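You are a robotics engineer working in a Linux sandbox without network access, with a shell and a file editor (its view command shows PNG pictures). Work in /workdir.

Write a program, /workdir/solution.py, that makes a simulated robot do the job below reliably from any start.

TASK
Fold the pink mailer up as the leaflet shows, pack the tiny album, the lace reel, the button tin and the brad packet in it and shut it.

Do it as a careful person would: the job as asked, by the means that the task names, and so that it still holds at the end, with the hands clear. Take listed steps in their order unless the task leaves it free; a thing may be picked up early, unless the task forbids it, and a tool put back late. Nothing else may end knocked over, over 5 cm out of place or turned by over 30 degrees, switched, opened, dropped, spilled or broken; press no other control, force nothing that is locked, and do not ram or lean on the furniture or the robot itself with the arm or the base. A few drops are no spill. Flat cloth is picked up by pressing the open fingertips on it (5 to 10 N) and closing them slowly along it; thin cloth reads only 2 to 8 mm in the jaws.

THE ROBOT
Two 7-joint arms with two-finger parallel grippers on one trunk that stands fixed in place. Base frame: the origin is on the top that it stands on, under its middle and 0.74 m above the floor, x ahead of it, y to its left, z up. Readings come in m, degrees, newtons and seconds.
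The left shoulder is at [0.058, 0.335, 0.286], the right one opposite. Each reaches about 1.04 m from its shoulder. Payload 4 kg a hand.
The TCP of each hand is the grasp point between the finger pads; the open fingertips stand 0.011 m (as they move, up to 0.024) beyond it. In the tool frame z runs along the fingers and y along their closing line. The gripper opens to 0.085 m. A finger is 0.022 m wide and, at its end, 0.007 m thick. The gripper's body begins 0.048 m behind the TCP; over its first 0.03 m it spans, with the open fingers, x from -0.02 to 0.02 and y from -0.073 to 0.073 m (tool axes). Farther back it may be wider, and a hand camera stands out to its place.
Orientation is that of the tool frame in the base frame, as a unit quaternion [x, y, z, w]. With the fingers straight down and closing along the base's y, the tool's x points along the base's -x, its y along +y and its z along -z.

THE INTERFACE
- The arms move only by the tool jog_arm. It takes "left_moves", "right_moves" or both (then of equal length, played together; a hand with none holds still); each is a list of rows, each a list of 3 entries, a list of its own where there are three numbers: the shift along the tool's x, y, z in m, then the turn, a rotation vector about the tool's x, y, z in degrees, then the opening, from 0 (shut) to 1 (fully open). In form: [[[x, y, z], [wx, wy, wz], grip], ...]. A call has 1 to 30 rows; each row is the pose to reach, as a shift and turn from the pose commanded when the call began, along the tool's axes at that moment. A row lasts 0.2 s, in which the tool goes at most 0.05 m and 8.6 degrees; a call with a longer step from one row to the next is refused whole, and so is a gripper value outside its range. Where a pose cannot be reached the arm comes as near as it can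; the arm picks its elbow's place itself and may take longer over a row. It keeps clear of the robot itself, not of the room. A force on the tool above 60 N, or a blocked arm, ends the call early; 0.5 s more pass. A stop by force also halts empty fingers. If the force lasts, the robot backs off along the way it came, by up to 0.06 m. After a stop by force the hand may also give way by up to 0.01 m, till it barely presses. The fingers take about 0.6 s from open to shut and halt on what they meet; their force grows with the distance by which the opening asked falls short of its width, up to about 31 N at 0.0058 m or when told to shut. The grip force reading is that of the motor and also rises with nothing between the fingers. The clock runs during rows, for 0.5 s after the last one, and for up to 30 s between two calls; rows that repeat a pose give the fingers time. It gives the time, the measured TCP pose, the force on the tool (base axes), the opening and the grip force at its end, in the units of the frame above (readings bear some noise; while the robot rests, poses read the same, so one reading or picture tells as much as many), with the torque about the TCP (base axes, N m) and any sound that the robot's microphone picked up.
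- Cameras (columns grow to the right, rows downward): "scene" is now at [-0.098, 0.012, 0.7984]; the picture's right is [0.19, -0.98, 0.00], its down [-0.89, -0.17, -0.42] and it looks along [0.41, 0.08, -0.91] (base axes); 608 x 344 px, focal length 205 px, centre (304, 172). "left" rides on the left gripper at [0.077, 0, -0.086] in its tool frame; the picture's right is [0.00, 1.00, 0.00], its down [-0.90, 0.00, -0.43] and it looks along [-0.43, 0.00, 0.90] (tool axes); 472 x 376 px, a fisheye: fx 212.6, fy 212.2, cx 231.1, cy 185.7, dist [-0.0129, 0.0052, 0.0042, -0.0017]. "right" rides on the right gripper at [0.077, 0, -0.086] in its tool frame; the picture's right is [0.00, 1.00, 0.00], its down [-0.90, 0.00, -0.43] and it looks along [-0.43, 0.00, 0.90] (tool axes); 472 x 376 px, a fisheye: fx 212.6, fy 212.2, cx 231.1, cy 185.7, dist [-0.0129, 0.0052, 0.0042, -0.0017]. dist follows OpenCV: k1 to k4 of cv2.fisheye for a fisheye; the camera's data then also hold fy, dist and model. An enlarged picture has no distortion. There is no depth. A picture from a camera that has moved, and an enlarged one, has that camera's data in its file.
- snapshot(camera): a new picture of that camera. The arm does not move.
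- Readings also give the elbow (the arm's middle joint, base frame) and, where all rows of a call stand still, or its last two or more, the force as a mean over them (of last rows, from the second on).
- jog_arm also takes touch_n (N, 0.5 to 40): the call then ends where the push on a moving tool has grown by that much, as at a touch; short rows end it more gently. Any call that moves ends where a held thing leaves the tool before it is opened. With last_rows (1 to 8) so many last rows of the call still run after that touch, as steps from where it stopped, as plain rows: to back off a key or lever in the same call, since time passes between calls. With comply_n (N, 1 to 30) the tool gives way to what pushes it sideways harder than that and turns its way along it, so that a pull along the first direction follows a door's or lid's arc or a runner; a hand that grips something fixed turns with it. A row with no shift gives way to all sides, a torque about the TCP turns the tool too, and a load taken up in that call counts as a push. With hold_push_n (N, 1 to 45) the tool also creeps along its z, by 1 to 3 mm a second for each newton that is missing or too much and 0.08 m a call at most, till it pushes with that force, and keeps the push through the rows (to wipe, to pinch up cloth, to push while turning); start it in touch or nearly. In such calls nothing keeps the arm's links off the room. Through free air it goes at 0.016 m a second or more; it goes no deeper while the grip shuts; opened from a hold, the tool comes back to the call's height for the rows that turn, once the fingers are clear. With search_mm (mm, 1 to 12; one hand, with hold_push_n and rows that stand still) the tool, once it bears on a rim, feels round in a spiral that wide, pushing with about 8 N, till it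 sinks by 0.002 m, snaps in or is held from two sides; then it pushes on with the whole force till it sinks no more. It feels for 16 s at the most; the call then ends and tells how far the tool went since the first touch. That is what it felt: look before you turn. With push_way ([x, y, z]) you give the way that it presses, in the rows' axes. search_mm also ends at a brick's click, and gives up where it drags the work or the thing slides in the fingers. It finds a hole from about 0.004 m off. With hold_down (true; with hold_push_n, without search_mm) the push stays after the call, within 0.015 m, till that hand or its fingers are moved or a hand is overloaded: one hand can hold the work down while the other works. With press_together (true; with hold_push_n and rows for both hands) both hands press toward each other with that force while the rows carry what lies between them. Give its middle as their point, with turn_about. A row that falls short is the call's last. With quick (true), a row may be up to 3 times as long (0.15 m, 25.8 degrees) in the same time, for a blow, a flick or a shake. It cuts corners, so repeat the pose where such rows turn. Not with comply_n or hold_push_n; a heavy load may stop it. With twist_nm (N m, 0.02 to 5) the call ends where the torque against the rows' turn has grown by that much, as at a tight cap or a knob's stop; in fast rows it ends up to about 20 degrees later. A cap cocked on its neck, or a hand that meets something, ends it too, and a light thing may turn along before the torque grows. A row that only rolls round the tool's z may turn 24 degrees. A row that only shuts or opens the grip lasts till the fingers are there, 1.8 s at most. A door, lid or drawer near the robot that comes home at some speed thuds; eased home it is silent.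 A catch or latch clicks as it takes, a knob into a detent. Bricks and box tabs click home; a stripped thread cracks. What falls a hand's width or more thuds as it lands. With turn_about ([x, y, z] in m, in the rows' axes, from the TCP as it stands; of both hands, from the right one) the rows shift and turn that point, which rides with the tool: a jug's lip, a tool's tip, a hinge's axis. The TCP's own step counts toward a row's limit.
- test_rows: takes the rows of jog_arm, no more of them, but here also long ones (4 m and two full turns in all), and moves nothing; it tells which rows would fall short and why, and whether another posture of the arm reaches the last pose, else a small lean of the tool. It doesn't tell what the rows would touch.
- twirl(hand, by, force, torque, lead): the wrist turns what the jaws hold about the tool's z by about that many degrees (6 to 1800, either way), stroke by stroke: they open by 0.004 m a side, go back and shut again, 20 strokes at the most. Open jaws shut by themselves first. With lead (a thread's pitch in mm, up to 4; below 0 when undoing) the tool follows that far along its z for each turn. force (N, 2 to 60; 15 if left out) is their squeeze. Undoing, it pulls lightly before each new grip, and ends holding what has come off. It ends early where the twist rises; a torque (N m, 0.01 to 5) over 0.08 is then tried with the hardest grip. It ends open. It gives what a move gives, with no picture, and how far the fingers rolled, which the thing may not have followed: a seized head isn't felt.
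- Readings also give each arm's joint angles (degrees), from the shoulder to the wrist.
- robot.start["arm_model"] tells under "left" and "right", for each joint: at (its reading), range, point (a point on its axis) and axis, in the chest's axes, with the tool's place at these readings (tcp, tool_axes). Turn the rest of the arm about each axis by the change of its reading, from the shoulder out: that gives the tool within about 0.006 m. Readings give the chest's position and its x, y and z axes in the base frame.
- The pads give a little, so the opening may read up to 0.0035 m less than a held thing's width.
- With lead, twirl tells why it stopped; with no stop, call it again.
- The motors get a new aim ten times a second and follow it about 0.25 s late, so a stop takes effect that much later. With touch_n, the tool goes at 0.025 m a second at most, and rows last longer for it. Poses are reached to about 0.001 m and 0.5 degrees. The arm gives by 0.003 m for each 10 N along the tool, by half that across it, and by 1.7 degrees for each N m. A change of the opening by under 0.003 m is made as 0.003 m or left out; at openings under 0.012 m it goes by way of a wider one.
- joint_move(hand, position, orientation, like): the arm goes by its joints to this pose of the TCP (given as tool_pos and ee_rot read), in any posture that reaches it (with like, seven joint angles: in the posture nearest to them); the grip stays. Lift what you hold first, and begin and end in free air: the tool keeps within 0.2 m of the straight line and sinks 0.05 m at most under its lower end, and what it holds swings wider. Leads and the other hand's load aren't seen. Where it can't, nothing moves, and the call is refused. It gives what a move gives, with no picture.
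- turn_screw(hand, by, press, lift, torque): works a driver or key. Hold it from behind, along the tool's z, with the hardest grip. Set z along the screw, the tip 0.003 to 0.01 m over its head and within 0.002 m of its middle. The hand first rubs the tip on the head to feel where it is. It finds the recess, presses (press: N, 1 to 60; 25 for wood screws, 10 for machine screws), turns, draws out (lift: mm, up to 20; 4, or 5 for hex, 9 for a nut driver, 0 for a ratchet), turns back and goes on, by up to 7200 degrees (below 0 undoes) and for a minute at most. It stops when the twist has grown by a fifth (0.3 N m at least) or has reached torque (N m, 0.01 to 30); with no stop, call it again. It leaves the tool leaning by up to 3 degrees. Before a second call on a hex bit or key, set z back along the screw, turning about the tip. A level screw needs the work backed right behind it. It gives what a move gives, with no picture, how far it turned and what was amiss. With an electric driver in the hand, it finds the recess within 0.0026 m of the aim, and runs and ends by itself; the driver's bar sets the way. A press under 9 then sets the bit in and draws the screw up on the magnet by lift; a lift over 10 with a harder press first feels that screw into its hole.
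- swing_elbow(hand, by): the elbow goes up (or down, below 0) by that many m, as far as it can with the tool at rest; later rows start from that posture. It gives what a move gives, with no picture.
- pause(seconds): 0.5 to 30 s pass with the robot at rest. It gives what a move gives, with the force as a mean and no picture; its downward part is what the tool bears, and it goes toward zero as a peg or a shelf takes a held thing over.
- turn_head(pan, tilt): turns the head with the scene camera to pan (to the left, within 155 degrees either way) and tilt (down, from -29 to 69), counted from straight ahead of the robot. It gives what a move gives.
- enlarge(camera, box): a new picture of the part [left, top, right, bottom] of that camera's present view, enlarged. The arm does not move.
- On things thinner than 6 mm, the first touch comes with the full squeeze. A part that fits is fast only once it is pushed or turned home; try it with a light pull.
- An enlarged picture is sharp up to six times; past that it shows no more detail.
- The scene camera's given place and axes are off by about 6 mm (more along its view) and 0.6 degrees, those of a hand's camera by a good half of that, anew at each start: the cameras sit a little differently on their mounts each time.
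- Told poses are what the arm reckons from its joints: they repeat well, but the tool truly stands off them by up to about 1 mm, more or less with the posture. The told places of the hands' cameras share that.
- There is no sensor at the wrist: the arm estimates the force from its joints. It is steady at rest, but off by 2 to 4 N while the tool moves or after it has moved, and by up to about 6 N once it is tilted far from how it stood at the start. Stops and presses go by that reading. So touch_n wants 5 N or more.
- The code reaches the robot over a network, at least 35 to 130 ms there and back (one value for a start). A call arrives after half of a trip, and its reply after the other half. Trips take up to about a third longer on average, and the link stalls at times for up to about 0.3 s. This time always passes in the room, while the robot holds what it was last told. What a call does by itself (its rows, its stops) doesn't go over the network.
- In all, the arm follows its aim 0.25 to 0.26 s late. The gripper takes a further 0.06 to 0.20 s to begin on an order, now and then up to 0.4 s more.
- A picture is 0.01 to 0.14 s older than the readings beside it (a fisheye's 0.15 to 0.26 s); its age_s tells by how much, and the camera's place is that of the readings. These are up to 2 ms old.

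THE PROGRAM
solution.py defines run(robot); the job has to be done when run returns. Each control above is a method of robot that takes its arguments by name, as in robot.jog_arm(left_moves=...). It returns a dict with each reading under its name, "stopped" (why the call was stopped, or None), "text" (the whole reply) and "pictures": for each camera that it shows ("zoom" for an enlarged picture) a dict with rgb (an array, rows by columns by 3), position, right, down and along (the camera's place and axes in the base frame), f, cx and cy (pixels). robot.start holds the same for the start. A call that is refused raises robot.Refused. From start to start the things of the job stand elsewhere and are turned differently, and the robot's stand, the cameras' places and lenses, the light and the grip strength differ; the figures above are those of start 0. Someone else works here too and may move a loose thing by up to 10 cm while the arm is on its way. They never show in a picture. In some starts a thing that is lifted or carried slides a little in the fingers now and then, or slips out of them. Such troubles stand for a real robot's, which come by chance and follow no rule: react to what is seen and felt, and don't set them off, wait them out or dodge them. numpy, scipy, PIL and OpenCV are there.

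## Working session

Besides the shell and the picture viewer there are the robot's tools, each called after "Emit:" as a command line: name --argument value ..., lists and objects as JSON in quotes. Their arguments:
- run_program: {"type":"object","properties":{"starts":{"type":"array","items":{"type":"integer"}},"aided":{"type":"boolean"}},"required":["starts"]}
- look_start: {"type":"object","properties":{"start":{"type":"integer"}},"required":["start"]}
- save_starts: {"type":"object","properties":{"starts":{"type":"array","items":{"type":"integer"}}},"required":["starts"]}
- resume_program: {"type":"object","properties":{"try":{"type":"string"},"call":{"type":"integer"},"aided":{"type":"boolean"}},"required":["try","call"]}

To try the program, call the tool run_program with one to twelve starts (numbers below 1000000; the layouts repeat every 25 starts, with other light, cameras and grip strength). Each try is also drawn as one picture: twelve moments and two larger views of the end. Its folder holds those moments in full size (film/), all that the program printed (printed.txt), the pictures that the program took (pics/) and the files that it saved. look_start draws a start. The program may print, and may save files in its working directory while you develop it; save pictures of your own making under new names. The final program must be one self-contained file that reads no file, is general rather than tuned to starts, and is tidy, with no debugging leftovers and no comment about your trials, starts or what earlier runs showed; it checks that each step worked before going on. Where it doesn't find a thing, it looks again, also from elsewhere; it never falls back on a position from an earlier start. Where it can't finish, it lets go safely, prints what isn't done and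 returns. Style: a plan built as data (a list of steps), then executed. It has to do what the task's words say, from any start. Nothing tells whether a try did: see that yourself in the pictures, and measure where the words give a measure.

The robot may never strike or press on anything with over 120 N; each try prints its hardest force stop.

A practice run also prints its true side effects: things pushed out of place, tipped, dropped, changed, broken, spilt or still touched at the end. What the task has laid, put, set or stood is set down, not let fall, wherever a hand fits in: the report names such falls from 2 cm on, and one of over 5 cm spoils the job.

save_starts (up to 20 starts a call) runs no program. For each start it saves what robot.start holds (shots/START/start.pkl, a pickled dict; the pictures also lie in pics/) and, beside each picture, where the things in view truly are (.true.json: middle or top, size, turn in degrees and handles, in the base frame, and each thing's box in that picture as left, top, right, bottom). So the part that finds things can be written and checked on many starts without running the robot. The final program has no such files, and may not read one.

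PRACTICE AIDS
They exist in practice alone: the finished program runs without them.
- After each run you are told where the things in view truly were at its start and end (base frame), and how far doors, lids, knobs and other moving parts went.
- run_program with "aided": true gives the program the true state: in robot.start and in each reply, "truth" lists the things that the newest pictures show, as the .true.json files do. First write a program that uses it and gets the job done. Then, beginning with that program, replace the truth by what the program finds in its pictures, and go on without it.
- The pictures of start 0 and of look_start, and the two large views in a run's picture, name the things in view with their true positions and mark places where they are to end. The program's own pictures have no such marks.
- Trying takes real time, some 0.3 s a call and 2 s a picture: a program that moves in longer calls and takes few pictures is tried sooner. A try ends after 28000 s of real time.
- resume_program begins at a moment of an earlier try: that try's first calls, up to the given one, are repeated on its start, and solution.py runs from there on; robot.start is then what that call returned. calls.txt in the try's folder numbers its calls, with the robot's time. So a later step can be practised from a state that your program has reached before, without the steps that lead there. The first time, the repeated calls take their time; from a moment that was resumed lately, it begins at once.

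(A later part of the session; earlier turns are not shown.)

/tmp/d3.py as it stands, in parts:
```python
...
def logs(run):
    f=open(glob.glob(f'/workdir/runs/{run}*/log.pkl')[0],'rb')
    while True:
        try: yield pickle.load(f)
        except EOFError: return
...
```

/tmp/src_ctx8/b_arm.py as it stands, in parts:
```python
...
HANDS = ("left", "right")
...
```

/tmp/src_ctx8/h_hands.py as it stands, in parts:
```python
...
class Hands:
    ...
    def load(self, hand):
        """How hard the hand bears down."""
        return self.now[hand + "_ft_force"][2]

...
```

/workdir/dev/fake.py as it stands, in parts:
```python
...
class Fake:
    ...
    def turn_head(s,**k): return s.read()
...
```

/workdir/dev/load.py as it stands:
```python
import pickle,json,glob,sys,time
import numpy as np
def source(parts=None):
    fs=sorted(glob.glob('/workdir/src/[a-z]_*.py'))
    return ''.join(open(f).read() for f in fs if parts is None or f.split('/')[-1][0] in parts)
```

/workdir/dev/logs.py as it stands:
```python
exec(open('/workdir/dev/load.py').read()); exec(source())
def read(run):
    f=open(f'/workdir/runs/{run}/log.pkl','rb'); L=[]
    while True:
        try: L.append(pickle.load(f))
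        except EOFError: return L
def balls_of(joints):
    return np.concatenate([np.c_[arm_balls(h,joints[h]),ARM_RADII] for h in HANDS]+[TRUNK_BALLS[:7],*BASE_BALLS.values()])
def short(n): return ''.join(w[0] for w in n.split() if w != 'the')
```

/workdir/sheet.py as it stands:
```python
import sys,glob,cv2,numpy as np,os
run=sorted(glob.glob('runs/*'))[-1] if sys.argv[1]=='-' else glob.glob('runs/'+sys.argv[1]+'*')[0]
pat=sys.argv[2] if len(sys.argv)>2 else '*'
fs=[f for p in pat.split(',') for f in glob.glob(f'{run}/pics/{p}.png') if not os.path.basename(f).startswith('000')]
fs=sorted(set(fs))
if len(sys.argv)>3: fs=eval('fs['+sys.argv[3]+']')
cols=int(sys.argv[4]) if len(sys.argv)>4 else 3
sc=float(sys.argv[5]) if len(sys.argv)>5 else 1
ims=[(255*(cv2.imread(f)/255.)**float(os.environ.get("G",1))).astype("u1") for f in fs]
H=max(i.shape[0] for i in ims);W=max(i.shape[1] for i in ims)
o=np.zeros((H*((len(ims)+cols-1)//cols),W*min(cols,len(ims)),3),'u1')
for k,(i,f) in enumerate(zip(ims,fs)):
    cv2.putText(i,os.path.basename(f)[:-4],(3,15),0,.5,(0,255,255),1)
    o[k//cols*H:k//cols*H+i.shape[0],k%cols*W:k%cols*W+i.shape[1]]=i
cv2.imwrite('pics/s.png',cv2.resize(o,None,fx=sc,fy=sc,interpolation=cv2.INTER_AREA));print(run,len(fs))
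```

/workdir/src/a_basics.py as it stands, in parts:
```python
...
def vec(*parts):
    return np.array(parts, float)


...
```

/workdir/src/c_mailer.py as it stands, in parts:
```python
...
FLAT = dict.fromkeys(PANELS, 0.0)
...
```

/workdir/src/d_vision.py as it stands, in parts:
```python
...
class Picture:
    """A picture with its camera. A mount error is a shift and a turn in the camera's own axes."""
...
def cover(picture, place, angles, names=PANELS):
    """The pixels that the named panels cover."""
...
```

```bash
cd /workdir && cat > dev/expo.py <<'E'
exec(open('/workdir/dev/logs.py').read())
import os
rows=[]
for st in sorted(int(s) for s in os.listdir('shots')):
    S=pickle.load(open(f'shots/{st}/start.pkl','rb')); d=S['pictures']['scene']
    p=Picture(d,np.zeros(6),balls_of({h:np.array(S[h+'_joint angles']) for h in HANDS}))
    T=json.load(open(f'shots/{st}/pics/000_scene.true.json'))['things']; T={t['name']:t for t in T}
    if 'pink mailer' not in T: print(st,'no truth'); continue
    m=T['pink mailer']; place=vec(1000*m['centre'][0],1000*m['centre'][1],m['yaw'])
    mask=cv2.erode(cover(p,place,FLAT),np.ones((7,7)))*p.clear>0.5
    rgb=d['rgb'][mask].astype(float); ring=(cv2.dilate(cover(p,place,FLAT),np.ones((21,21)))>cv2.dilate(cover(p,place,FLAT),np.ones((11,11))))*p.clear>.5
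    lin=(d['rgb']/255.)**2.2
    rows.append((np.percentile(p.pink[mask],25),st,np.median(rgb,0),np.percentile(d['rgb'][ring],75,axis=0),d['rgb'].mean(),lin.mean(),np.median(d['rgb']),(d['rgb'].min(-1)>250).mean(),(p.card[mask]>.5).mean()))
for r in sorted(rows,key=lambda r:r[0]): print(f'{r[1]:4d} L{r[1]%25:2d} pink25 {r[0]:.3f} card {r[2]} table {r[3]} mean {r[4]:.0f} lin {r[5]:.2f} med {r[6]:.0f} sat {r[7]:.2f} share {r[8]:.2f}')
E
python3 dev/expo.py
```

```text
 223 L23 pink25 -0.020 card [210. 165. 156.] table [228. 217. 188.] mean 118 lin 0.24 med 111 sat 0.00 share 0.38
  23 L23 pink25 -0.017 card [186. 144. 134.] table [206. 193. 165.] mean 103 lin 0.18 med 95 sat 0.00 share 0.38
 248 L23 pink25 -0.011 card [195. 150. 138.] table [221. 201. 172.] mean 109 lin 0.21 med 104 sat 0.00 share 0.42
  10 L10 pink25 0.066 card [253. 194. 188.] table [255. 255. 232.] mean 146 lin 0.38 med 143 sat 0.01 share 0.99
 244 L19 pink25 0.070 card [249. 193. 191.] table [255. 255. 251.] mean 148 lin 0.39 med 135 sat 0.03 share 0.96
   6 L 6 pink25 0.073 card [245. 188. 193.] table [255. 255. 253.] mean 148 lin 0.40 med 137 sat 0.06 share 0.97
 200 L 0 pink25 0.075 card [253. 192. 189.] table [254. 247. 224.] mean 144 lin 0.37 med 137 sat 0.00 share 0.99
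 201 L 1 pink25 0.077 card [199. 152. 147.] table [216. 218. 193.] mean 111 lin 0.22 med 96 sat 0.00 share 0.96
 220 L20 pink25 0.077 card [240. 189. 193.] table [250. 254. 243.] mean 140 lin 0.37 med 129 sat 0.02 share 0.99
 206 L 6 pink25 0.080 card [233. 166. 157.] table [255. 254. 221.] mean 131 lin 0.32 med 116 sat 0.00 share 0.97
 225 L 0 pink25 0.081 card [254. 186. 177.] table [254. 243. 207.] mean 134 lin 0.31 med 122 sat 0.00 share 0.99
 208 L 8 pink25 0.086 card [220. 169. 169.] table [238. 239. 217.] mean 132 lin 0.31 med 127 sat 0.00 share 0.93
 210 L10 pink25 0.088 card [218. 167. 167.] table [237. 240. 214.] mean 135 lin 0.31 med 128 sat 0.00 share 0.99
  21 L21 pink25 0.089 card [206. 152. 146.] table [230. 224. 196.] mean 120 lin 0.26 med 110 sat 0.00 share 1.00
 252 L 2 pink25 0.090 card [210. 155. 147.] table [233. 227. 193.] mean 124 lin 0.27 med 119 sat 0.00 share 0.99
   2 L 2 pink25 0.090 card [246. 171. 160.] table [255. 249. 215.] mean 134 lin 0.33 med 125 sat 0.00 share 1.00
  24 L24 pink25 0.091 card [218. 161. 158.] table [239. 234. 217.] mean 127 lin 0.28 med 117 sat 0.00 share 0.98
 250 L 0 pink25 0.091 card [251. 182. 174.] table [247. 231. 196.] mean 118 lin 0.25 med 103 sat 0.00 share 1.00
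 255 L 5 pink25 0.091 card [226. 171. 171.] table [245. 245. 220.] mean 135 lin 0.31 med 126 sat 0.00 share 0.97
 231 L 6 pink25 0.092 card [198. 147. 140.] table [238. 228. 195.] mean 123 lin 0.26 med 113 sat 0.00 share 0.96
 239 L14 pink25 0.093 card [195. 142. 132.] table [237. 228. 195.] mean 129 lin 0.28 med 127 sat 0.00 share 0.97
  19 L19 pink25 0.093 card [216. 158. 150.] table [231. 221. 185.] mean 116 lin 0.23 med 105 sat 0.00 share 0.99
 247 L22 pink25 0.094 card [201. 146. 139.] table [220. 211. 178.] mean 126 lin 0.27 med 124 sat 0.00 share 0.99
 217 L17 pink25 0.095 card [236. 180. 184.] table [243. 241. 224.] mean 135 lin 0.31 med 128 sat 0.00 share 1.00
 209 L 9 pink25 0.095 card [210. 155. 152.] table [217. 210. 182.] mean 124 lin 0.26 med 123 sat 0.00 share 1.00
 251 L 1 pink25 0.095 card [185. 140. 140.] table [212. 211. 188.] mean 106 lin 0.20 med 94 sat 0.00 share 0.96
   4 L 4 pink25 0.096 card [203. 148. 144.] table [223. 216. 190.] mean 112 lin 0.22 med 103 sat 0.00 share 1.00
 230 L 5 pink25 0.096 card [230. 172. 172.] table [252. 248. 226.] mean 129 lin 0.30 med 116 sat 0.00 share 0.97
   7 L 7 pink25 0.096 card [211. 148. 136.] table [237. 222. 186.] mean 121 lin 0.26 med 116 sat 0.00 share 0.99
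   1 L 1 pink25 0.097 card [183. 137. 135.] table [200. 196. 172.] mean 111 lin 0.20 med 105 sat 0.00 share 0.98
 207 L 7 pink25 0.099 card [240. 170. 160.] table [248. 230. 197.] mean 134 lin 0.32 med 132 sat 0.00 share 1.00
   8 L 8 pink25 0.100 card [232. 165. 155.] table [254. 239. 201.] mean 127 lin 0.29 med 120 sat 0.00 share 0.99
  11 L11 pink25 0.101 card [199. 149. 149.] table [223. 218. 196.] mean 128 lin 0.27 med 124 sat 0.00 share 0.97
 233 L 8 pink25 0.101 card [218. 155. 147.] table [223. 207. 173.] mean 117 lin 0.25 med 116 sat 0.00 share 0.97
 235 L10 pink25 0.101 card [220. 164. 166.] table [228. 223. 199.] mean 125 lin 0.27 med 118 sat 0.01 share 1.00
  14 L14 pink25 0.101 card [185. 132. 125.] table [224. 213. 182.] mean 121 lin 0.25 med 117 sat 0.00 share 0.97
 245 L20 pink25 0.101 card [209. 154. 153.] table [239. 233. 208.] mean 123 lin 0.28 med 120 sat 0.00 share 0.98
   3 L 3 pink25 0.101 card [191. 135. 127.] table [224. 210. 178.] mean 116 lin 0.23 med 109 sat 0.00 share 0.99
 203 L 3 pink25 0.102 card [196. 137. 126.] table [228. 211. 174.] mean 105 lin 0.20 med 95 sat 0.00 share 1.00
 236 L11 pink25 0.103 card [209. 151. 147.] table [234. 225. 196.] mean 128 lin 0.27 med 124 sat 0.00 share 0.98
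 246 L21 pink25 0.103 card [241. 174. 172.] table [243.  228.  199.5] mean 129 lin 0.29 med 122 sat 0.00 share 1.00
   9 L 9 pink25 0.103 card [186. 136. 135.] table [192. 184. 161.] mean 117 lin 0.22 med 124 sat 0.00 share 1.00
 218 L18 pink25 0.104 card [195. 139. 133.] table [200. 187. 158.] mean 114 lin 0.22 med 116 sat 0.00 share 1.00
 234 L 9 pink25 0.104 card [223. 160. 156.] table [247. 235. 204.] mean 125 lin 0.28 med 116 sat 0.00 share 0.99
 222 L22 pink25 0.105 card [238. 169. 164.] table [255. 246. 218.] mean 140 lin 0.35 med 134 sat 0.00 share 1.00
 226 L 1 pink25 0.105 card [226. 159. 150.] table [246. 228. 192.] mean 124 lin 0.27 med 114 sat 0.00 share 0.98
  22 L22 pink25 0.105 card [223. 157. 153.] table [244. 230. 204.] mean 115 lin 0.25 med 98 sat 0.00 share 1.00
 242 L17 pink25 0.106 card [197. 141. 137.] table [206. 192. 165.] mean 114 lin 0.22 med 114 sat 0.00 share 0.97
 228 L 3 pink25 0.106 card [232. 161. 153.] table [255. 246. 210.] mean 134 lin 0.32 med 130 sat 0.00 share 1.00
  17 L17 pink25 0.107 card [214. 149. 139.] table [232. 213. 177.] mean 117 lin 0.23 med 113 sat 0.00 share 1.00
 238 L13 pink25 0.107 card [206. 146. 141.] table [231. 217. 187.] mean 115 lin 0.24 med 107 sat 0.00 share 0.99
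 202 L 2 pink25 0.107 card [221. 157. 154.] table [244. 232. 204.] mean 127 lin 0.29 med 121 sat 0.00 share 1.00
 259 L 9 pink25 0.107 card [210. 151. 151.] table [218. 207. 181.] mean 115 lin 0.24 med 114 sat 0.00 share 0.99
 258 L 8 pink25 0.108 card [187. 133. 129.] table [207. 194. 167.] mean 112 lin 0.20 med 108 sat 0.00 share 0.99
 205 L 5 pink25 0.108 card [207. 144. 135.] table [228. 209. 175.] mean 111 lin 0.22 med 102 sat 0.00 share 0.98
  13 L13 pink25 0.109 card [213. 147. 136.] table [234. 212. 176.] mean 109 lin 0.20 med 100 sat 0.00 share 1.00
  20 L20 pink25 0.109 card [201. 142. 139.] table [229. 215. 189.] mean 119 lin 0.26 med 117 sat 0.00 share 1.00
 249 L24 pink25 0.109 card [213. 146. 132.] table [248. 223. 183.] mean 132 lin 0.31 med 128 sat 0.00 share 0.98
  15 L15 pink25 0.110 card [178. 123. 117.] table [216. 199. 167.] mean 106 lin 0.19 med 98 sat 0.00 share 1.00
 237 L12 pink25 0.110 card [175. 119. 110.] table [191. 174. 143.] mean 107 lin 0.19 med 109 sat 0.00 share 0.98
 219 L19 pink25 0.111 card [212. 149. 144.] table [231. 215. 186.] mean 119 lin 0.25 med 110 sat 0.00 share 1.00
 232 L 7 pink25 0.111 card [199. 145. 148.] table [207. 199. 179.] mean 104 lin 0.19 med 101 sat 0.00 share 1.00
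 211 L11 pink25 0.112 card [175. 119. 108.] table [198. 177. 145.] mean 106 lin 0.19 med 106 sat 0.00 share 0.97
 254 L 4 pink25 0.112 card [209. 156. 165.] table [228. 225. 211.] mean 132 lin 0.30 med 130 sat 0.00 share 0.99
 204 L 4 pink25 0.112 card [231. 161. 155.] table [254. 238. 204.] mean 122 lin 0.28 med 110 sat 0.00 share 1.00
 212 L12 pink25 0.112 card [195. 136. 129.] table [213. 195. 165.] mean 103 lin 0.18 med 93 sat 0.00 share 0.97
 256 L 6 pink25 0.113 card [229. 166. 173.] table [251. 240. 224.] mean 140 lin 0.34 med 130 sat 0.01 share 0.99
 229 L 4 pink25 0.113 card [191. 138. 139.] table [214. 205. 183.] mean 112 lin 0.22 med 106 sat 0.00 share 0.99
 257 L 7 pink25 0.114 card [229. 160. 155.] table [250. 232. 203.] mean 135 lin 0.32 med 130 sat 0.00 share 1.00
 213 L13 pink25 0.114 card [169. 116. 110.] table [196. 180. 152.] mean 103 lin 0.18 med 99 sat 0.00 share 1.00
 221 L21 pink25 0.114 card [211. 147. 143.] table [225. 208. 181.] mean 111 lin 0.21 med 103 sat 0.00 share 1.00
 241 L16 pink25 0.114 card [240. 177. 184.] table [245. 234. 216.] mean 120 lin 0.26 med 105 sat 0.00 share 1.00
 240 L15 pink25 0.114 card [244. 161. 152.] table [255. 239. 209.] mean 129 lin 0.30 med 117 sat 0.00 share 1.00
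 224 L24 pink25 0.114 card [187. 134. 133.] table [220. 208. 185.] mean 108 lin 0.20 med 94 sat 0.00 share 0.99
 227 L 2 pink25 0.114 card [200. 139. 135.] table [218. 201. 174.] mean 104 lin 0.19 med 92 sat 0.00 share 0.98
 216 L16 pink25 0.115 card [204. 138. 128.] table [228. 203. 168.] mean 107 lin 0.20 med 98 sat 0.00 share 1.00
  16 L16 pink25 0.116 card [183. 131. 134.] table [204. 194. 175.] mean 113 lin 0.22 med 109 sat 0.00 share 1.00
 253 L 3 pink25 0.116 card [185. 128. 124.] table [212. 195. 169.] mean 109 lin 0.20 med 104 sat 0.00 share 1.00
  18 L18 pink25 0.119 card [225. 157. 156.] table [229. 210. 185.] mean 127 lin 0.28 med 126 sat 0.00 share 1.00
 243 L18 pink25 0.120 card [152. 103.  99.] table [182. 168. 145.] mean 106 lin 0.18 med 110 sat 0.00 share 1.00
  12 L12 pink25 0.120 card [229. 151. 139.] table [236. 205. 166.] mean 112 lin 0.22 med 104 sat 0.00 share 0.96
   5 L 5 pink25 0.120 card [208. 142. 133.] table [238. 212. 177.] mean 118 lin 0.24 med 110 sat 0.00 share 0.98
 214 L14 pink25 0.124 card [220. 141. 128.] table [255. 227. 188.] mean 135 lin 0.32 med 133 sat 0.00 share 0.98
   0 L 0 pink25 0.130 card [211. 143. 141.] table [236. 211. 185.] mean 114 lin 0.22 med 102 sat 0.00 share 1.00
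 215 L15 pink25 0.178 card [217. 116.  94.] table [253. 183. 134.] mean 111 lin 0.22 med 104 sat 0.00 share 0.96
```

```bash
cd /workdir && cat dev/build.py && cat src/e_goods.py && cat > solution.py <<'E'
import numpy as np
def run(robot):
    robot.turn_head(pan=-8, tilt=62)
    robot.snapshot(camera="scene")
    for box in ([0,0,608,344],[100,115,504,344],[200,150,540,342],[250,140,450,253],[280,160,420,239],[200,100,450,241]):
        r=robot.enlarge(camera="scene",box=box)["pictures"]["zoom"]["rgb"]; print(box,r.shape,r.mean(),((r/255.)**2.2).mean(),(r.min(-1)>250).mean())
    robot.turn_head(pan=-30, tilt=69)
    robot.snapshot(camera="scene")
E
python3 - <<'E'
from PIL import Image
W=Image.new('RGB',(608+472*2,376))
x=0
for n in ('scene','left','right'):
    im=Image.open(f'/workdir/shots/215/pics/000_{n}.png'); W.paste(im,(x,0)); x+=im.size[0]
W.save('/workdir/pics/t.png')
E
```

```text
# python3 dev/build.py [truth|vision [stop|-] [run-prefix call]]
exec(open('/workdir/dev/load.py').read())
import os
s=source(); A=sys.argv[1:]
if A:
    res=glob.glob(f'/workdir/runs/{A[2]}*/**/state_{A[3]}.pkl',recursive=True)[0] if len(A)>2 else None
    s+=f"\nMODE={A[0]!r}; STOP={A[1] if len(A)>1 and A[1]!='-' else None!r}; RESUME={res!r}; VERB={os.environ.get('V')!r}; CHUNK={os.environ.get('C',4)}; SET={os.environ.get('SET',{})}; CALL={os.environ.get('N')}; MAX_TRIES={os.environ.get('T',2)}\n"+open('/workdir/dev/aid.py').read()
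compile(s,'s','exec'); open('/workdir/solution.py','w').write(s); print(len(s.split('\n')),'lines')
# ---------------------------------------------------------------- the goods

GRIP_HEIGHT, CARRY_HEIGHT, PLATTER = 9.0, 82.0, 4.0


@dataclass
class Good:
    """Its size across the grip, along it and up; its slot in the mailer; and the grips (camera side, lean) that fit there.

    `tint` tells from log colours, relative to the table's, how much a pixel is like its top, without the `spine` if it has one.
    """
    width: float
    length: float
    height: float
    round: bool
    slot: tuple
    grips: tuple
    tint: callable
    spine: float = 0.0

    def distance(self, points):
        """How far points of its own frame lie outside it, seen from above."""
        if self.round:
            return norm(points[..., :2]) - self.width / 2
        beyond = abs(points[..., :2]) - vec(self.width, self.length) / 2
        return norm(np.maximum(beyond, 0)) + np.minimum(beyond.max(-1), 0)

    def rim(self):
        """Points round its coloured part, with their outward directions."""
        if self.round:
            out = toward(np.arange(0, 360, 9))
            return out * self.width / 2, out
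        points, out = rim_of(np.array(both_halves([(self.width, self.spine - self.length), (self.width, self.length - self.spine)])) / 2, 5)
        return points[norm(out) > 0], out[norm(out) > 0]


@dataclass
class Spot:
    """Where a good lies: its place, the height of what it lies on, and whether that is the mailer's floor."""
    place: np.ndarray
    floor: float
    packed: bool = False


BACK_ROW, FRONT_ROW = ((-1, 14), (-1, 30)), ((-1, 6), (1, 10))
GOODS = {
    "tiny album": Good(70, 54, 20, False, (26, 29), BACK_ROW, lambda r, g, b: np.clip((r - g - 0.55) / 0.35, 0, 1), spine=7),
    "lace reel": Good(46, 46, 19, True, (-36, -26), FRONT_ROW, lambda r, g, b: np.minimum(r, b) / 0.15),
    "button tin": Good(44, 44, 19, True, (36, -26), FRONT_ROW, lambda r, g, b: np.clip((b - r) / 0.15, -1, 2)),
    "brad packet": Good(36, 52, 18, False, (-43, 29), BACK_ROW,
                        lambda r, g, b: np.clip((g - np.maximum(r, b) + 0.05) / 0.2, 0, 1) * np.exp(g + 1.7)),
}
PLAINEST_FIRST = ("tiny album", "brad packet", "button tin", "lace reel")


def likeness(picture, good, table):
    return good.tint(*cv2.split(np.log(picture.rgb / table.white).astype(np.float32)))


def spot_good(picture, good, table, taken):
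    """A few places on the table, clear of those that are taken, where a patch of a good's size and colour stands out."""
    cells = plane(span(-100, 860, 4), span(-800, 800, 4), PLATTER + good.height)
    pixels = picture.pixels(cells)
    like, clear = sample(likeness(picture, good, table), pixels), sample(picture.clear, pixels) > 0.5
    inside = ndimage.gaussian_filter(like, 3)
    ring = np.round(toward(np.arange(0, 360, 22.5))[:, :2] * (np.hypot(good.width, good.length * (not good.round)) / 2 + 7) / 4)
    steps = np.sort([np.clip(inside - np.roll(like, shift, (0, 1)), -1, 1) for shift in ring.astype(int)], 0)
    score = ndimage.gaussian_filter(steps[1:9].mean(0) + np.clip(inside, 0, 2) / 6, 1.5)
    score *= ndimage.binary_erosion(clear, iterations=3) & (table.inside(cells) > 0)
    if taken:
        score *= np.interp(norm(cells - np.mean(taken, 0) * vec(1, 1, 0)), [150, 600], [1, 0.4])
    found = list(taken)
    for _ in range(4):
        for place in found:
            score[norm((cells - place)[..., :2]) < 36] = -1
        found.append(cells.reshape(-1, 3)[score.argmax()] * vec(1, 1, 0))
    return found[len(taken):]


def fit_good(picture, good, table, spot, mailer):
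    """Fits a good's outline near a spot; returns its place, or None if it isn't there. `mailer` is (place, angles)."""
    like, (rim, out) = likeness(picture, good, table), good.rim()
    top = UP * (spot.floor + good.height)
    eye = uncarry(mailer[0], picture.eye)
    walls = [name for name, beyond in (("front wall", -eye[1]), ("left outer wall", -eye[0]), ("right outer wall", eye[0])) if beyond > 80]
    free = picture.clear * (1 - spot.packed * cv2.dilate(cover(picture, *mailer, walls), np.ones((15, 15))))

    def contrast(places, widths):
        points, normals = carry(places, rim + top), carry(places * UP, out)
        steps = [sample(like, picture.pixels(points - normals * d)) - sample(like, picture.pixels(points + normals * d)) for d in widths]
        shown = sample(free, picture.pixels(points)) > 0.5
        return np.sum(np.clip(steps, -1, 1).mean(0) * shown, -1) / np.maximum(shown.sum(-1), 0.4 * len(rim))

    place = spot.place
    for reach, step, swing, widths in ((24, 4, 90, (3, 7)), (4, 1.5, 8, (1.5, 4)), (1.5, 0.5, 2, (1, 2.5))):
        yaws = [0] if good.round else span(-swing, swing, 2.5 * step)
        places = place + grid(span(-reach, reach, step), span(-reach, reach, step), yaws).reshape(-1, 3)
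        place = places[contrast(places, widths).argmax()]
    if contrast(place[None], (2.5, 4))[0] < 0.55:
        return None
    if good.spine:
        strips = picture.pixels(carry(place, plane(span(-25, 25, 2), vec(-1, 1) * good.length / 2) + top))
        red, blue = (np.log(np.median(sample(picture.rgb[..., k], strips), 0) / table.white[k] + 0.01) for k in (0, 2))
        unlike = abs(blue - red + 0.12) + 0.6 * abs(red + 1)
        place = place + toward(place[2] + 90) * good.spine / 2 * np.sign(unlike[0] - unlike[1])
    return place
```

Emit:
run_program --starts '[104]' --aided true

```text
start 104: the program ran to its end; ended at 4 s after 10 calls; force stops 0; side effects: none; picture: runs/092_start104/film.png
truly, at the start (base frame, m): pink mailer middle [0.289, -0.185, 0.002], turned 80.0 degrees; tiny album middle [0.342, 0.11, 0.014], turned 168.0 degrees; pink mailer inside top [0.285, -0.185, 0.003], turned 80.0 degrees; lace reel middle [0.26, 0.131, 0.014], turned 165.0 degrees; button tin middle [0.367, 0.206, 0.014], turned 157.0 degrees; brad packet middle [0.288, 0.227, 0.013], turned 161.0 degrees; wooden goods platter middle [0.316, 0.168, 0.005], turned 165.0 degrees; pink mailer right front ear middle [0.408, -0.069, 0.002], turned to -0.0 degrees (shut 90.0, open 0.0); pink mailer front wall middle [0.386, -0.202, 0.002], turned to 0.0 degrees (shut 90.0, open 0.0); pink mailer right outer wall middle [0.312, -0.046, 0.002], turned to 0.0 degrees (shut 90.0, open 0.0); pink mailer right wall top middle [0.318, -0.011, 0.002], turned to 0.0 degrees (shut 90.0, open 0.0); pink mailer right inner wall middle [0.324, 0.024, 0.002], turned to 0.0 degrees (shut 90.0, open 0.0); pink mailer left front ear middle [0.363, -0.335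, 0.002], turned to -0.0 degrees (shut 90.0, open 0.0); pink mailer right back ear middle [0.215, -0.036, 0.002], turned to 0.0 degrees (shut 90.0, open 0.0); pink mailer back wall middle [0.191, -0.169, 0.002], turned to -0.0 degrees (shut 90.0, open 0.0); pink mailer left outer wall middle [0.265, -0.324, 0.002], turned to 0.0 degrees (shut 90.0, open 0.0)
truly, at the end (base frame, m): pink mailer middle [0.289, -0.185, 0.002], turned 80.0 degrees; tiny album middle [0.342, 0.11, 0.014], turned 168.0 degrees; pink mailer inside top [0.285, -0.185, 0.003], turned 80.0 degrees; lace reel middle [0.26, 0.131, 0.014], turned 165.0 degrees; button tin middle [0.367, 0.206, 0.014], turned 157.0 degrees; brad packet middle [0.288, 0.227, 0.013], turned 161.0 degrees; wooden goods platter middle [0.316, 0.168, 0.005], turned 165.0 degrees; pink mailer right front ear middle [0.408, -0.069, 0.002], turned to -0.0 degrees (shut 90.0, open 0.0); pink mailer front wall middle [0.386, -0.202, 0.002], turned to 0.0 degrees (shut 90.0, open 0.0); pink mailer right outer wall middle [0.312, -0.046, 0.002], turned to 0.0 degrees (shut 90.0, open 0.0); pink mailer right wall top middle [0.318, -0.011, 0.002], turned to 0.0 degrees (shut 90.0, open 0.0); pink mailer right inner wall middle [0.324, 0.024, 0.002], turned to 0.0 degrees (shut 90.0, open 0.0); pink mailer left front ear middle [0.363, -0.335, 0.002], turned to -0.0 degrees (shut 90.0, open 0.0); pink mailer right back ear middle [0.215, -0.036, 0.002], turned to 0.0 degrees (shut 90.0, open 0.0); pink mailer back wall middle [0.191, -0.169, 0.002], turned to -0.0 degrees (shut 90.0, open 0.0); pink mailer left outer wall middle [0.265, -0.324, 0.002], turned to 0.0 degrees (shut 90.0, open 0.0)
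truly, parts that move: pink mailer right front ear turns from 90 (shut) to 0 (open) degrees: -0 at the start, -0 to -0 on the way, -0 at the end; pink mailer front wall turns from 90 (shut) to 0 (open) degrees: 0 at the start, 0 to 0 on the way, 0 at the end; pink mailer right outer wall turns from 90 (shut) to 0 (open) degrees: 0 at the start, 0 to 0 on the way, 0 at the end; pink mailer right wall top turns from 90 (shut) to 0 (open) degrees: 0 at the start, 0 to 0 on the way, 0 at the end; pink mailer right inner wall turns from 90 (shut) to 0 (open) degrees: 0 at the start, 0 to 0 on the way, 0 at the end; pink mailer left front ear turns from 90 (shut) to 0 (open) degrees: -0 at the start, -0 to -0 on the way, -0 at the end; pink mailer right back ear turns from 90 (shut) to 0 (open) degrees: 0 at the start, 0 to 0 on the way, 0 at the end; pink mailer back wall turns from 90 (shut) to 0 (open) degrees: -0 at the start, -0 to -0 on the way, -0 at the end
[0, 0, 608, 344] (344, 608, 3) 178.4671084506324 0.5494886200423296 0.2546186505507956
[100, 115, 504, 344] (344, 608, 3) 210.16889311760505 0.7175072897810174 0.3171186505507956
[200, 150, 540, 342] (344, 608, 3) 217.56659112352102 0.7586563025158416 0.22355033659730722
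[250, 140, 450, 253] (344, 608, 3) 218.56363792839656 0.7496867063688528 0.2441812652998776
[280, 160, 420, 239] (344, 608, 3) 215.69001013616892 0.71948517681717 0.11635078794369645
[200, 100, 450, 241] (344, 608, 3) 202.40481723021216 0.6545714737803319 0.19963949663402691
```

```bash
cd /workdir && python3 sheet.py 092 '*' ':' 3 0.8 && python3 - <<'E'
from PIL import Image
a=Image.open('/workdir/pics/s.png'); b=Image.open('/workdir/pics/t.png')
W=Image.new('RGB',(max(a.size[0],b.size[0]),a.size[1]+b.size[1])); W.paste(a,(0,0)); W.paste(b,(0,a.size[1])); W.save('/workdir/pics/s.png')
E
```

```text
runs/092_start104 8
```

View /workdir/pics/s.png

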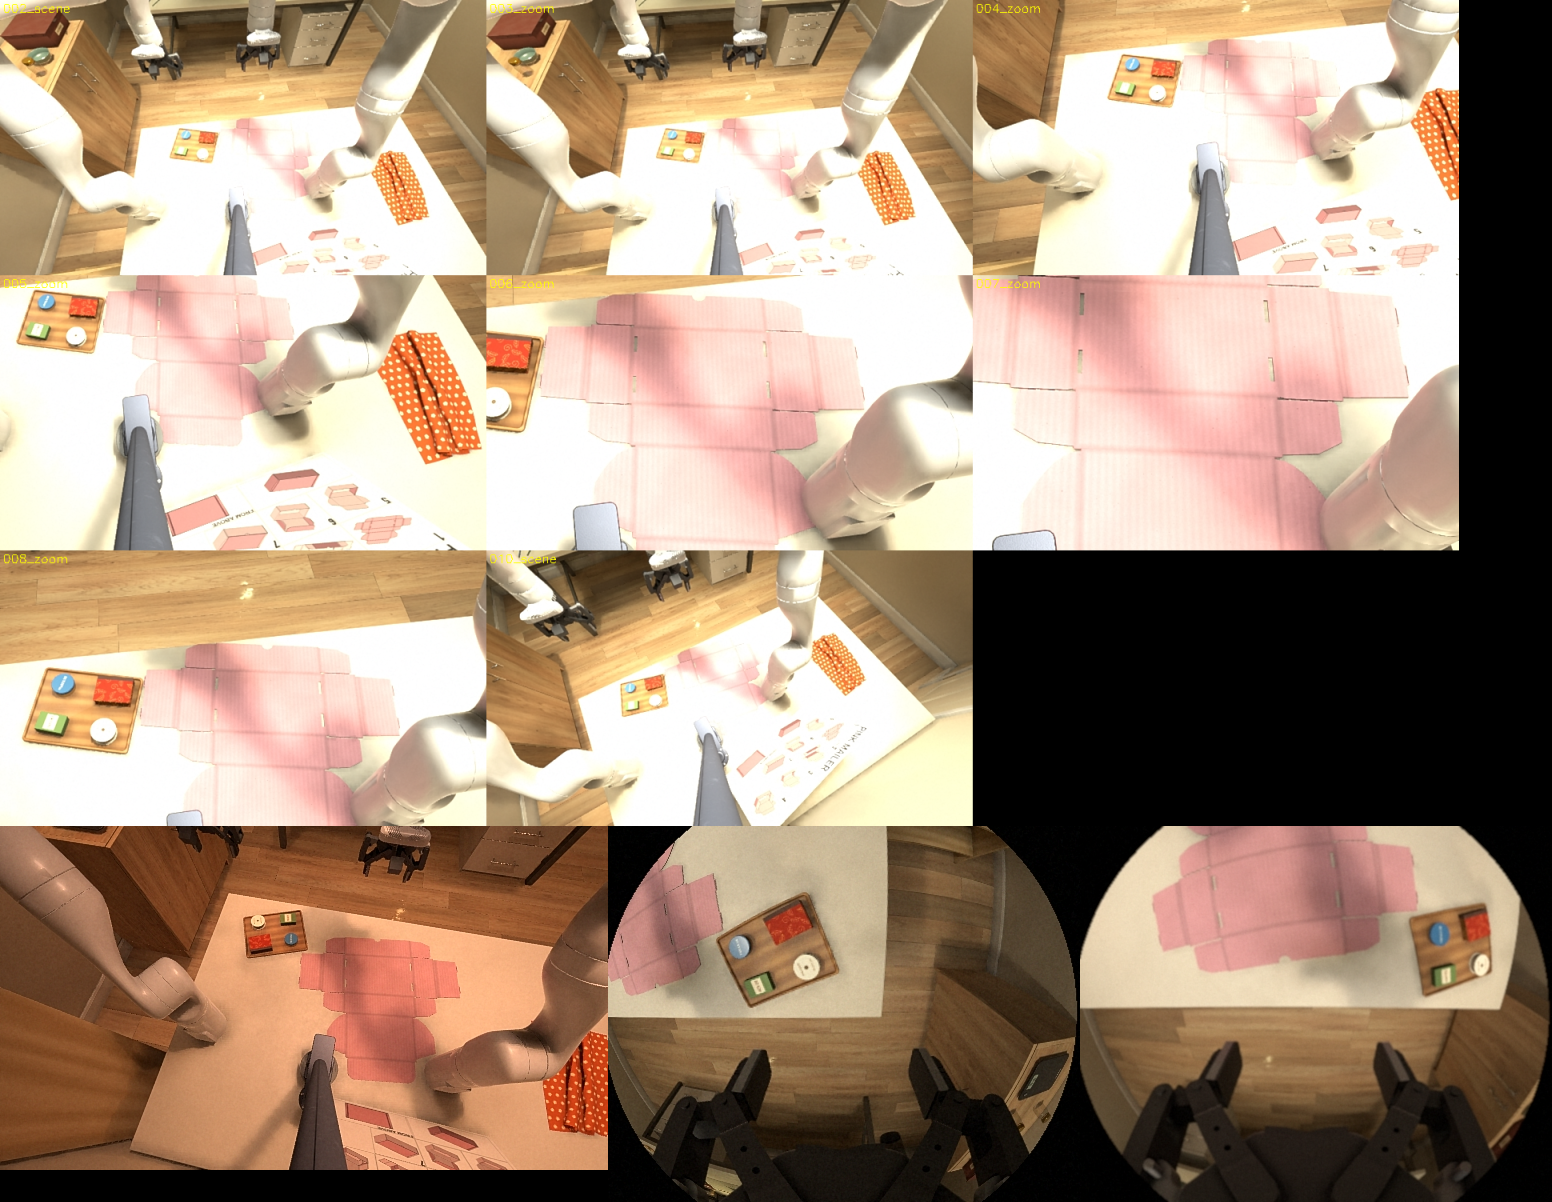

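```bash
cd /workdir && cat > dev/expo2.py <<'E'
import pickle,os,numpy as np,cv2
for cam in ('scene','left','right'):
    R=[]
    sts=sorted(int(s) for s in os.listdir('shots'))
    for st in sts:
        a=pickle.load(open(f'shots/{st}/start.pkl','rb'))['pictures'][cam]['rgb'].astype(np.float32)
        g=a[...,1]; m=g>8
        top=(g>np.percentile(g[m],85))&(g<=np.percentile(g[m],97)); c=np.median(a[top],0)
        hp=g-cv2.GaussianBlur(g,(0,0),1.0); hp2=cv2.GaussianBlur(g,(0,0),1.5)-cv2.GaussianBlur(g,(0,0),3)
        R.append([a[m].mean(),c[1],c[0]/c[1],c[2]/c[1],1.48*np.median(abs(hp[top])),np.percentile(abs(hp[m]),99.5)/np.percentile(abs(hp2[m]),99.5)])
    R=np.array(R)
    for k,n in enumerate(('mean','G','R/G','B/G','noise','sharp')):
        o=np.argsort(R[:,k]); print(cam,n,'low',[(sts[i],round(float(R[i,k]),2)) for i in o[:3]],'med',round(float(np.median(R[:,k])),2),'high',[(sts[i],round(float(R[i,k]),2)) for i in o[-3:]])
E
python3 dev/expo2.py
```

```text
scene mean low [(23, 103.25), (213, 103.38), (212, 103.54)] med 120.33 high [(10, 146.24), (6, 147.67), (244, 148.34)]
scene G low [(243, 165.0), (237, 167.0), (215, 173.0)] med 209.0 high [(220, 254.0), (6, 255.0), (244, 255.0)]
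scene R/G low [(220, 0.98), (6, 1.0), (244, 1.0)] med 1.07 high [(214, 1.16), (12, 1.17), (215, 1.4)]
scene B/G low [(215, 0.73), (249, 0.81), (12, 0.82)] med 0.86 high [(256, 0.94), (220, 0.94), (6, 0.97)]
scene noise low [(220, 0.6), (1, 0.71), (19, 0.72)] med 1.28 high [(246, 2.25), (224, 2.3), (22, 2.39)]
scene sharp low [(2, 1.15), (252, 1.19), (1, 1.21)] med 1.89 high [(212, 2.53), (232, 2.57), (12, 2.61)]
left mean low [(15, 64.36), (211, 82.97), (213, 87.43)] med 109.25 high [(17, 132.76), (2, 133.73), (217, 141.5)]
left G low [(15, 128.0), (201, 157.0), (251, 161.0)] med 217.0 high [(222, 255.0), (17, 255.0), (22, 255.0)]
left R/G low [(10, 0.99), (2, 1.0), (22, 1.0)] med 1.07 high [(229, 1.18), (226, 1.19), (201, 1.2)]
left B/G low [(251, 0.73), (201, 0.75), (258, 0.8)] med 0.85 high [(22, 0.95), (217, 0.96), (2, 1.0)]
left noise low [(2, 0.45), (220, 0.52), (222, 0.59)] med 1.07 high [(251, 2.27), (254, 2.32), (256, 2.42)]
left sharp low [(247, 0.53), (23, 0.54), (206, 0.55)] med 0.82 high [(21, 1.5), (205, 1.51), (3, 1.62)]
right mean low [(216, 85.8), (248, 92.0), (203, 94.06)] med 117.18 high [(208, 140.35), (24, 147.19), (249, 152.34)]
right G low [(216, 163.0), (203, 172.0), (13, 177.0)] med 214.0 high [(24, 255.0), (220, 255.0), (249, 255.0)]
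right R/G low [(206, 0.95), (6, 0.97), (24, 1.0)] med 1.07 high [(12, 1.13), (212, 1.17), (232, 1.2)]
right B/G low [(212, 0.8), (211, 0.8), (203, 0.81)] med 0.86 high [(24, 0.96), (241, 0.97), (249, 0.99)]
right noise low [(6, 0.52), (13, 0.58), (7, 0.58)] med 0.96 high [(217, 1.98), (248, 2.02), (222, 2.03)]
right sharp low [(208, 0.49), (21, 0.53), (16, 0.56)] med 0.87 high [(4, 1.51), (219, 1.56), (252, 1.61)]
```

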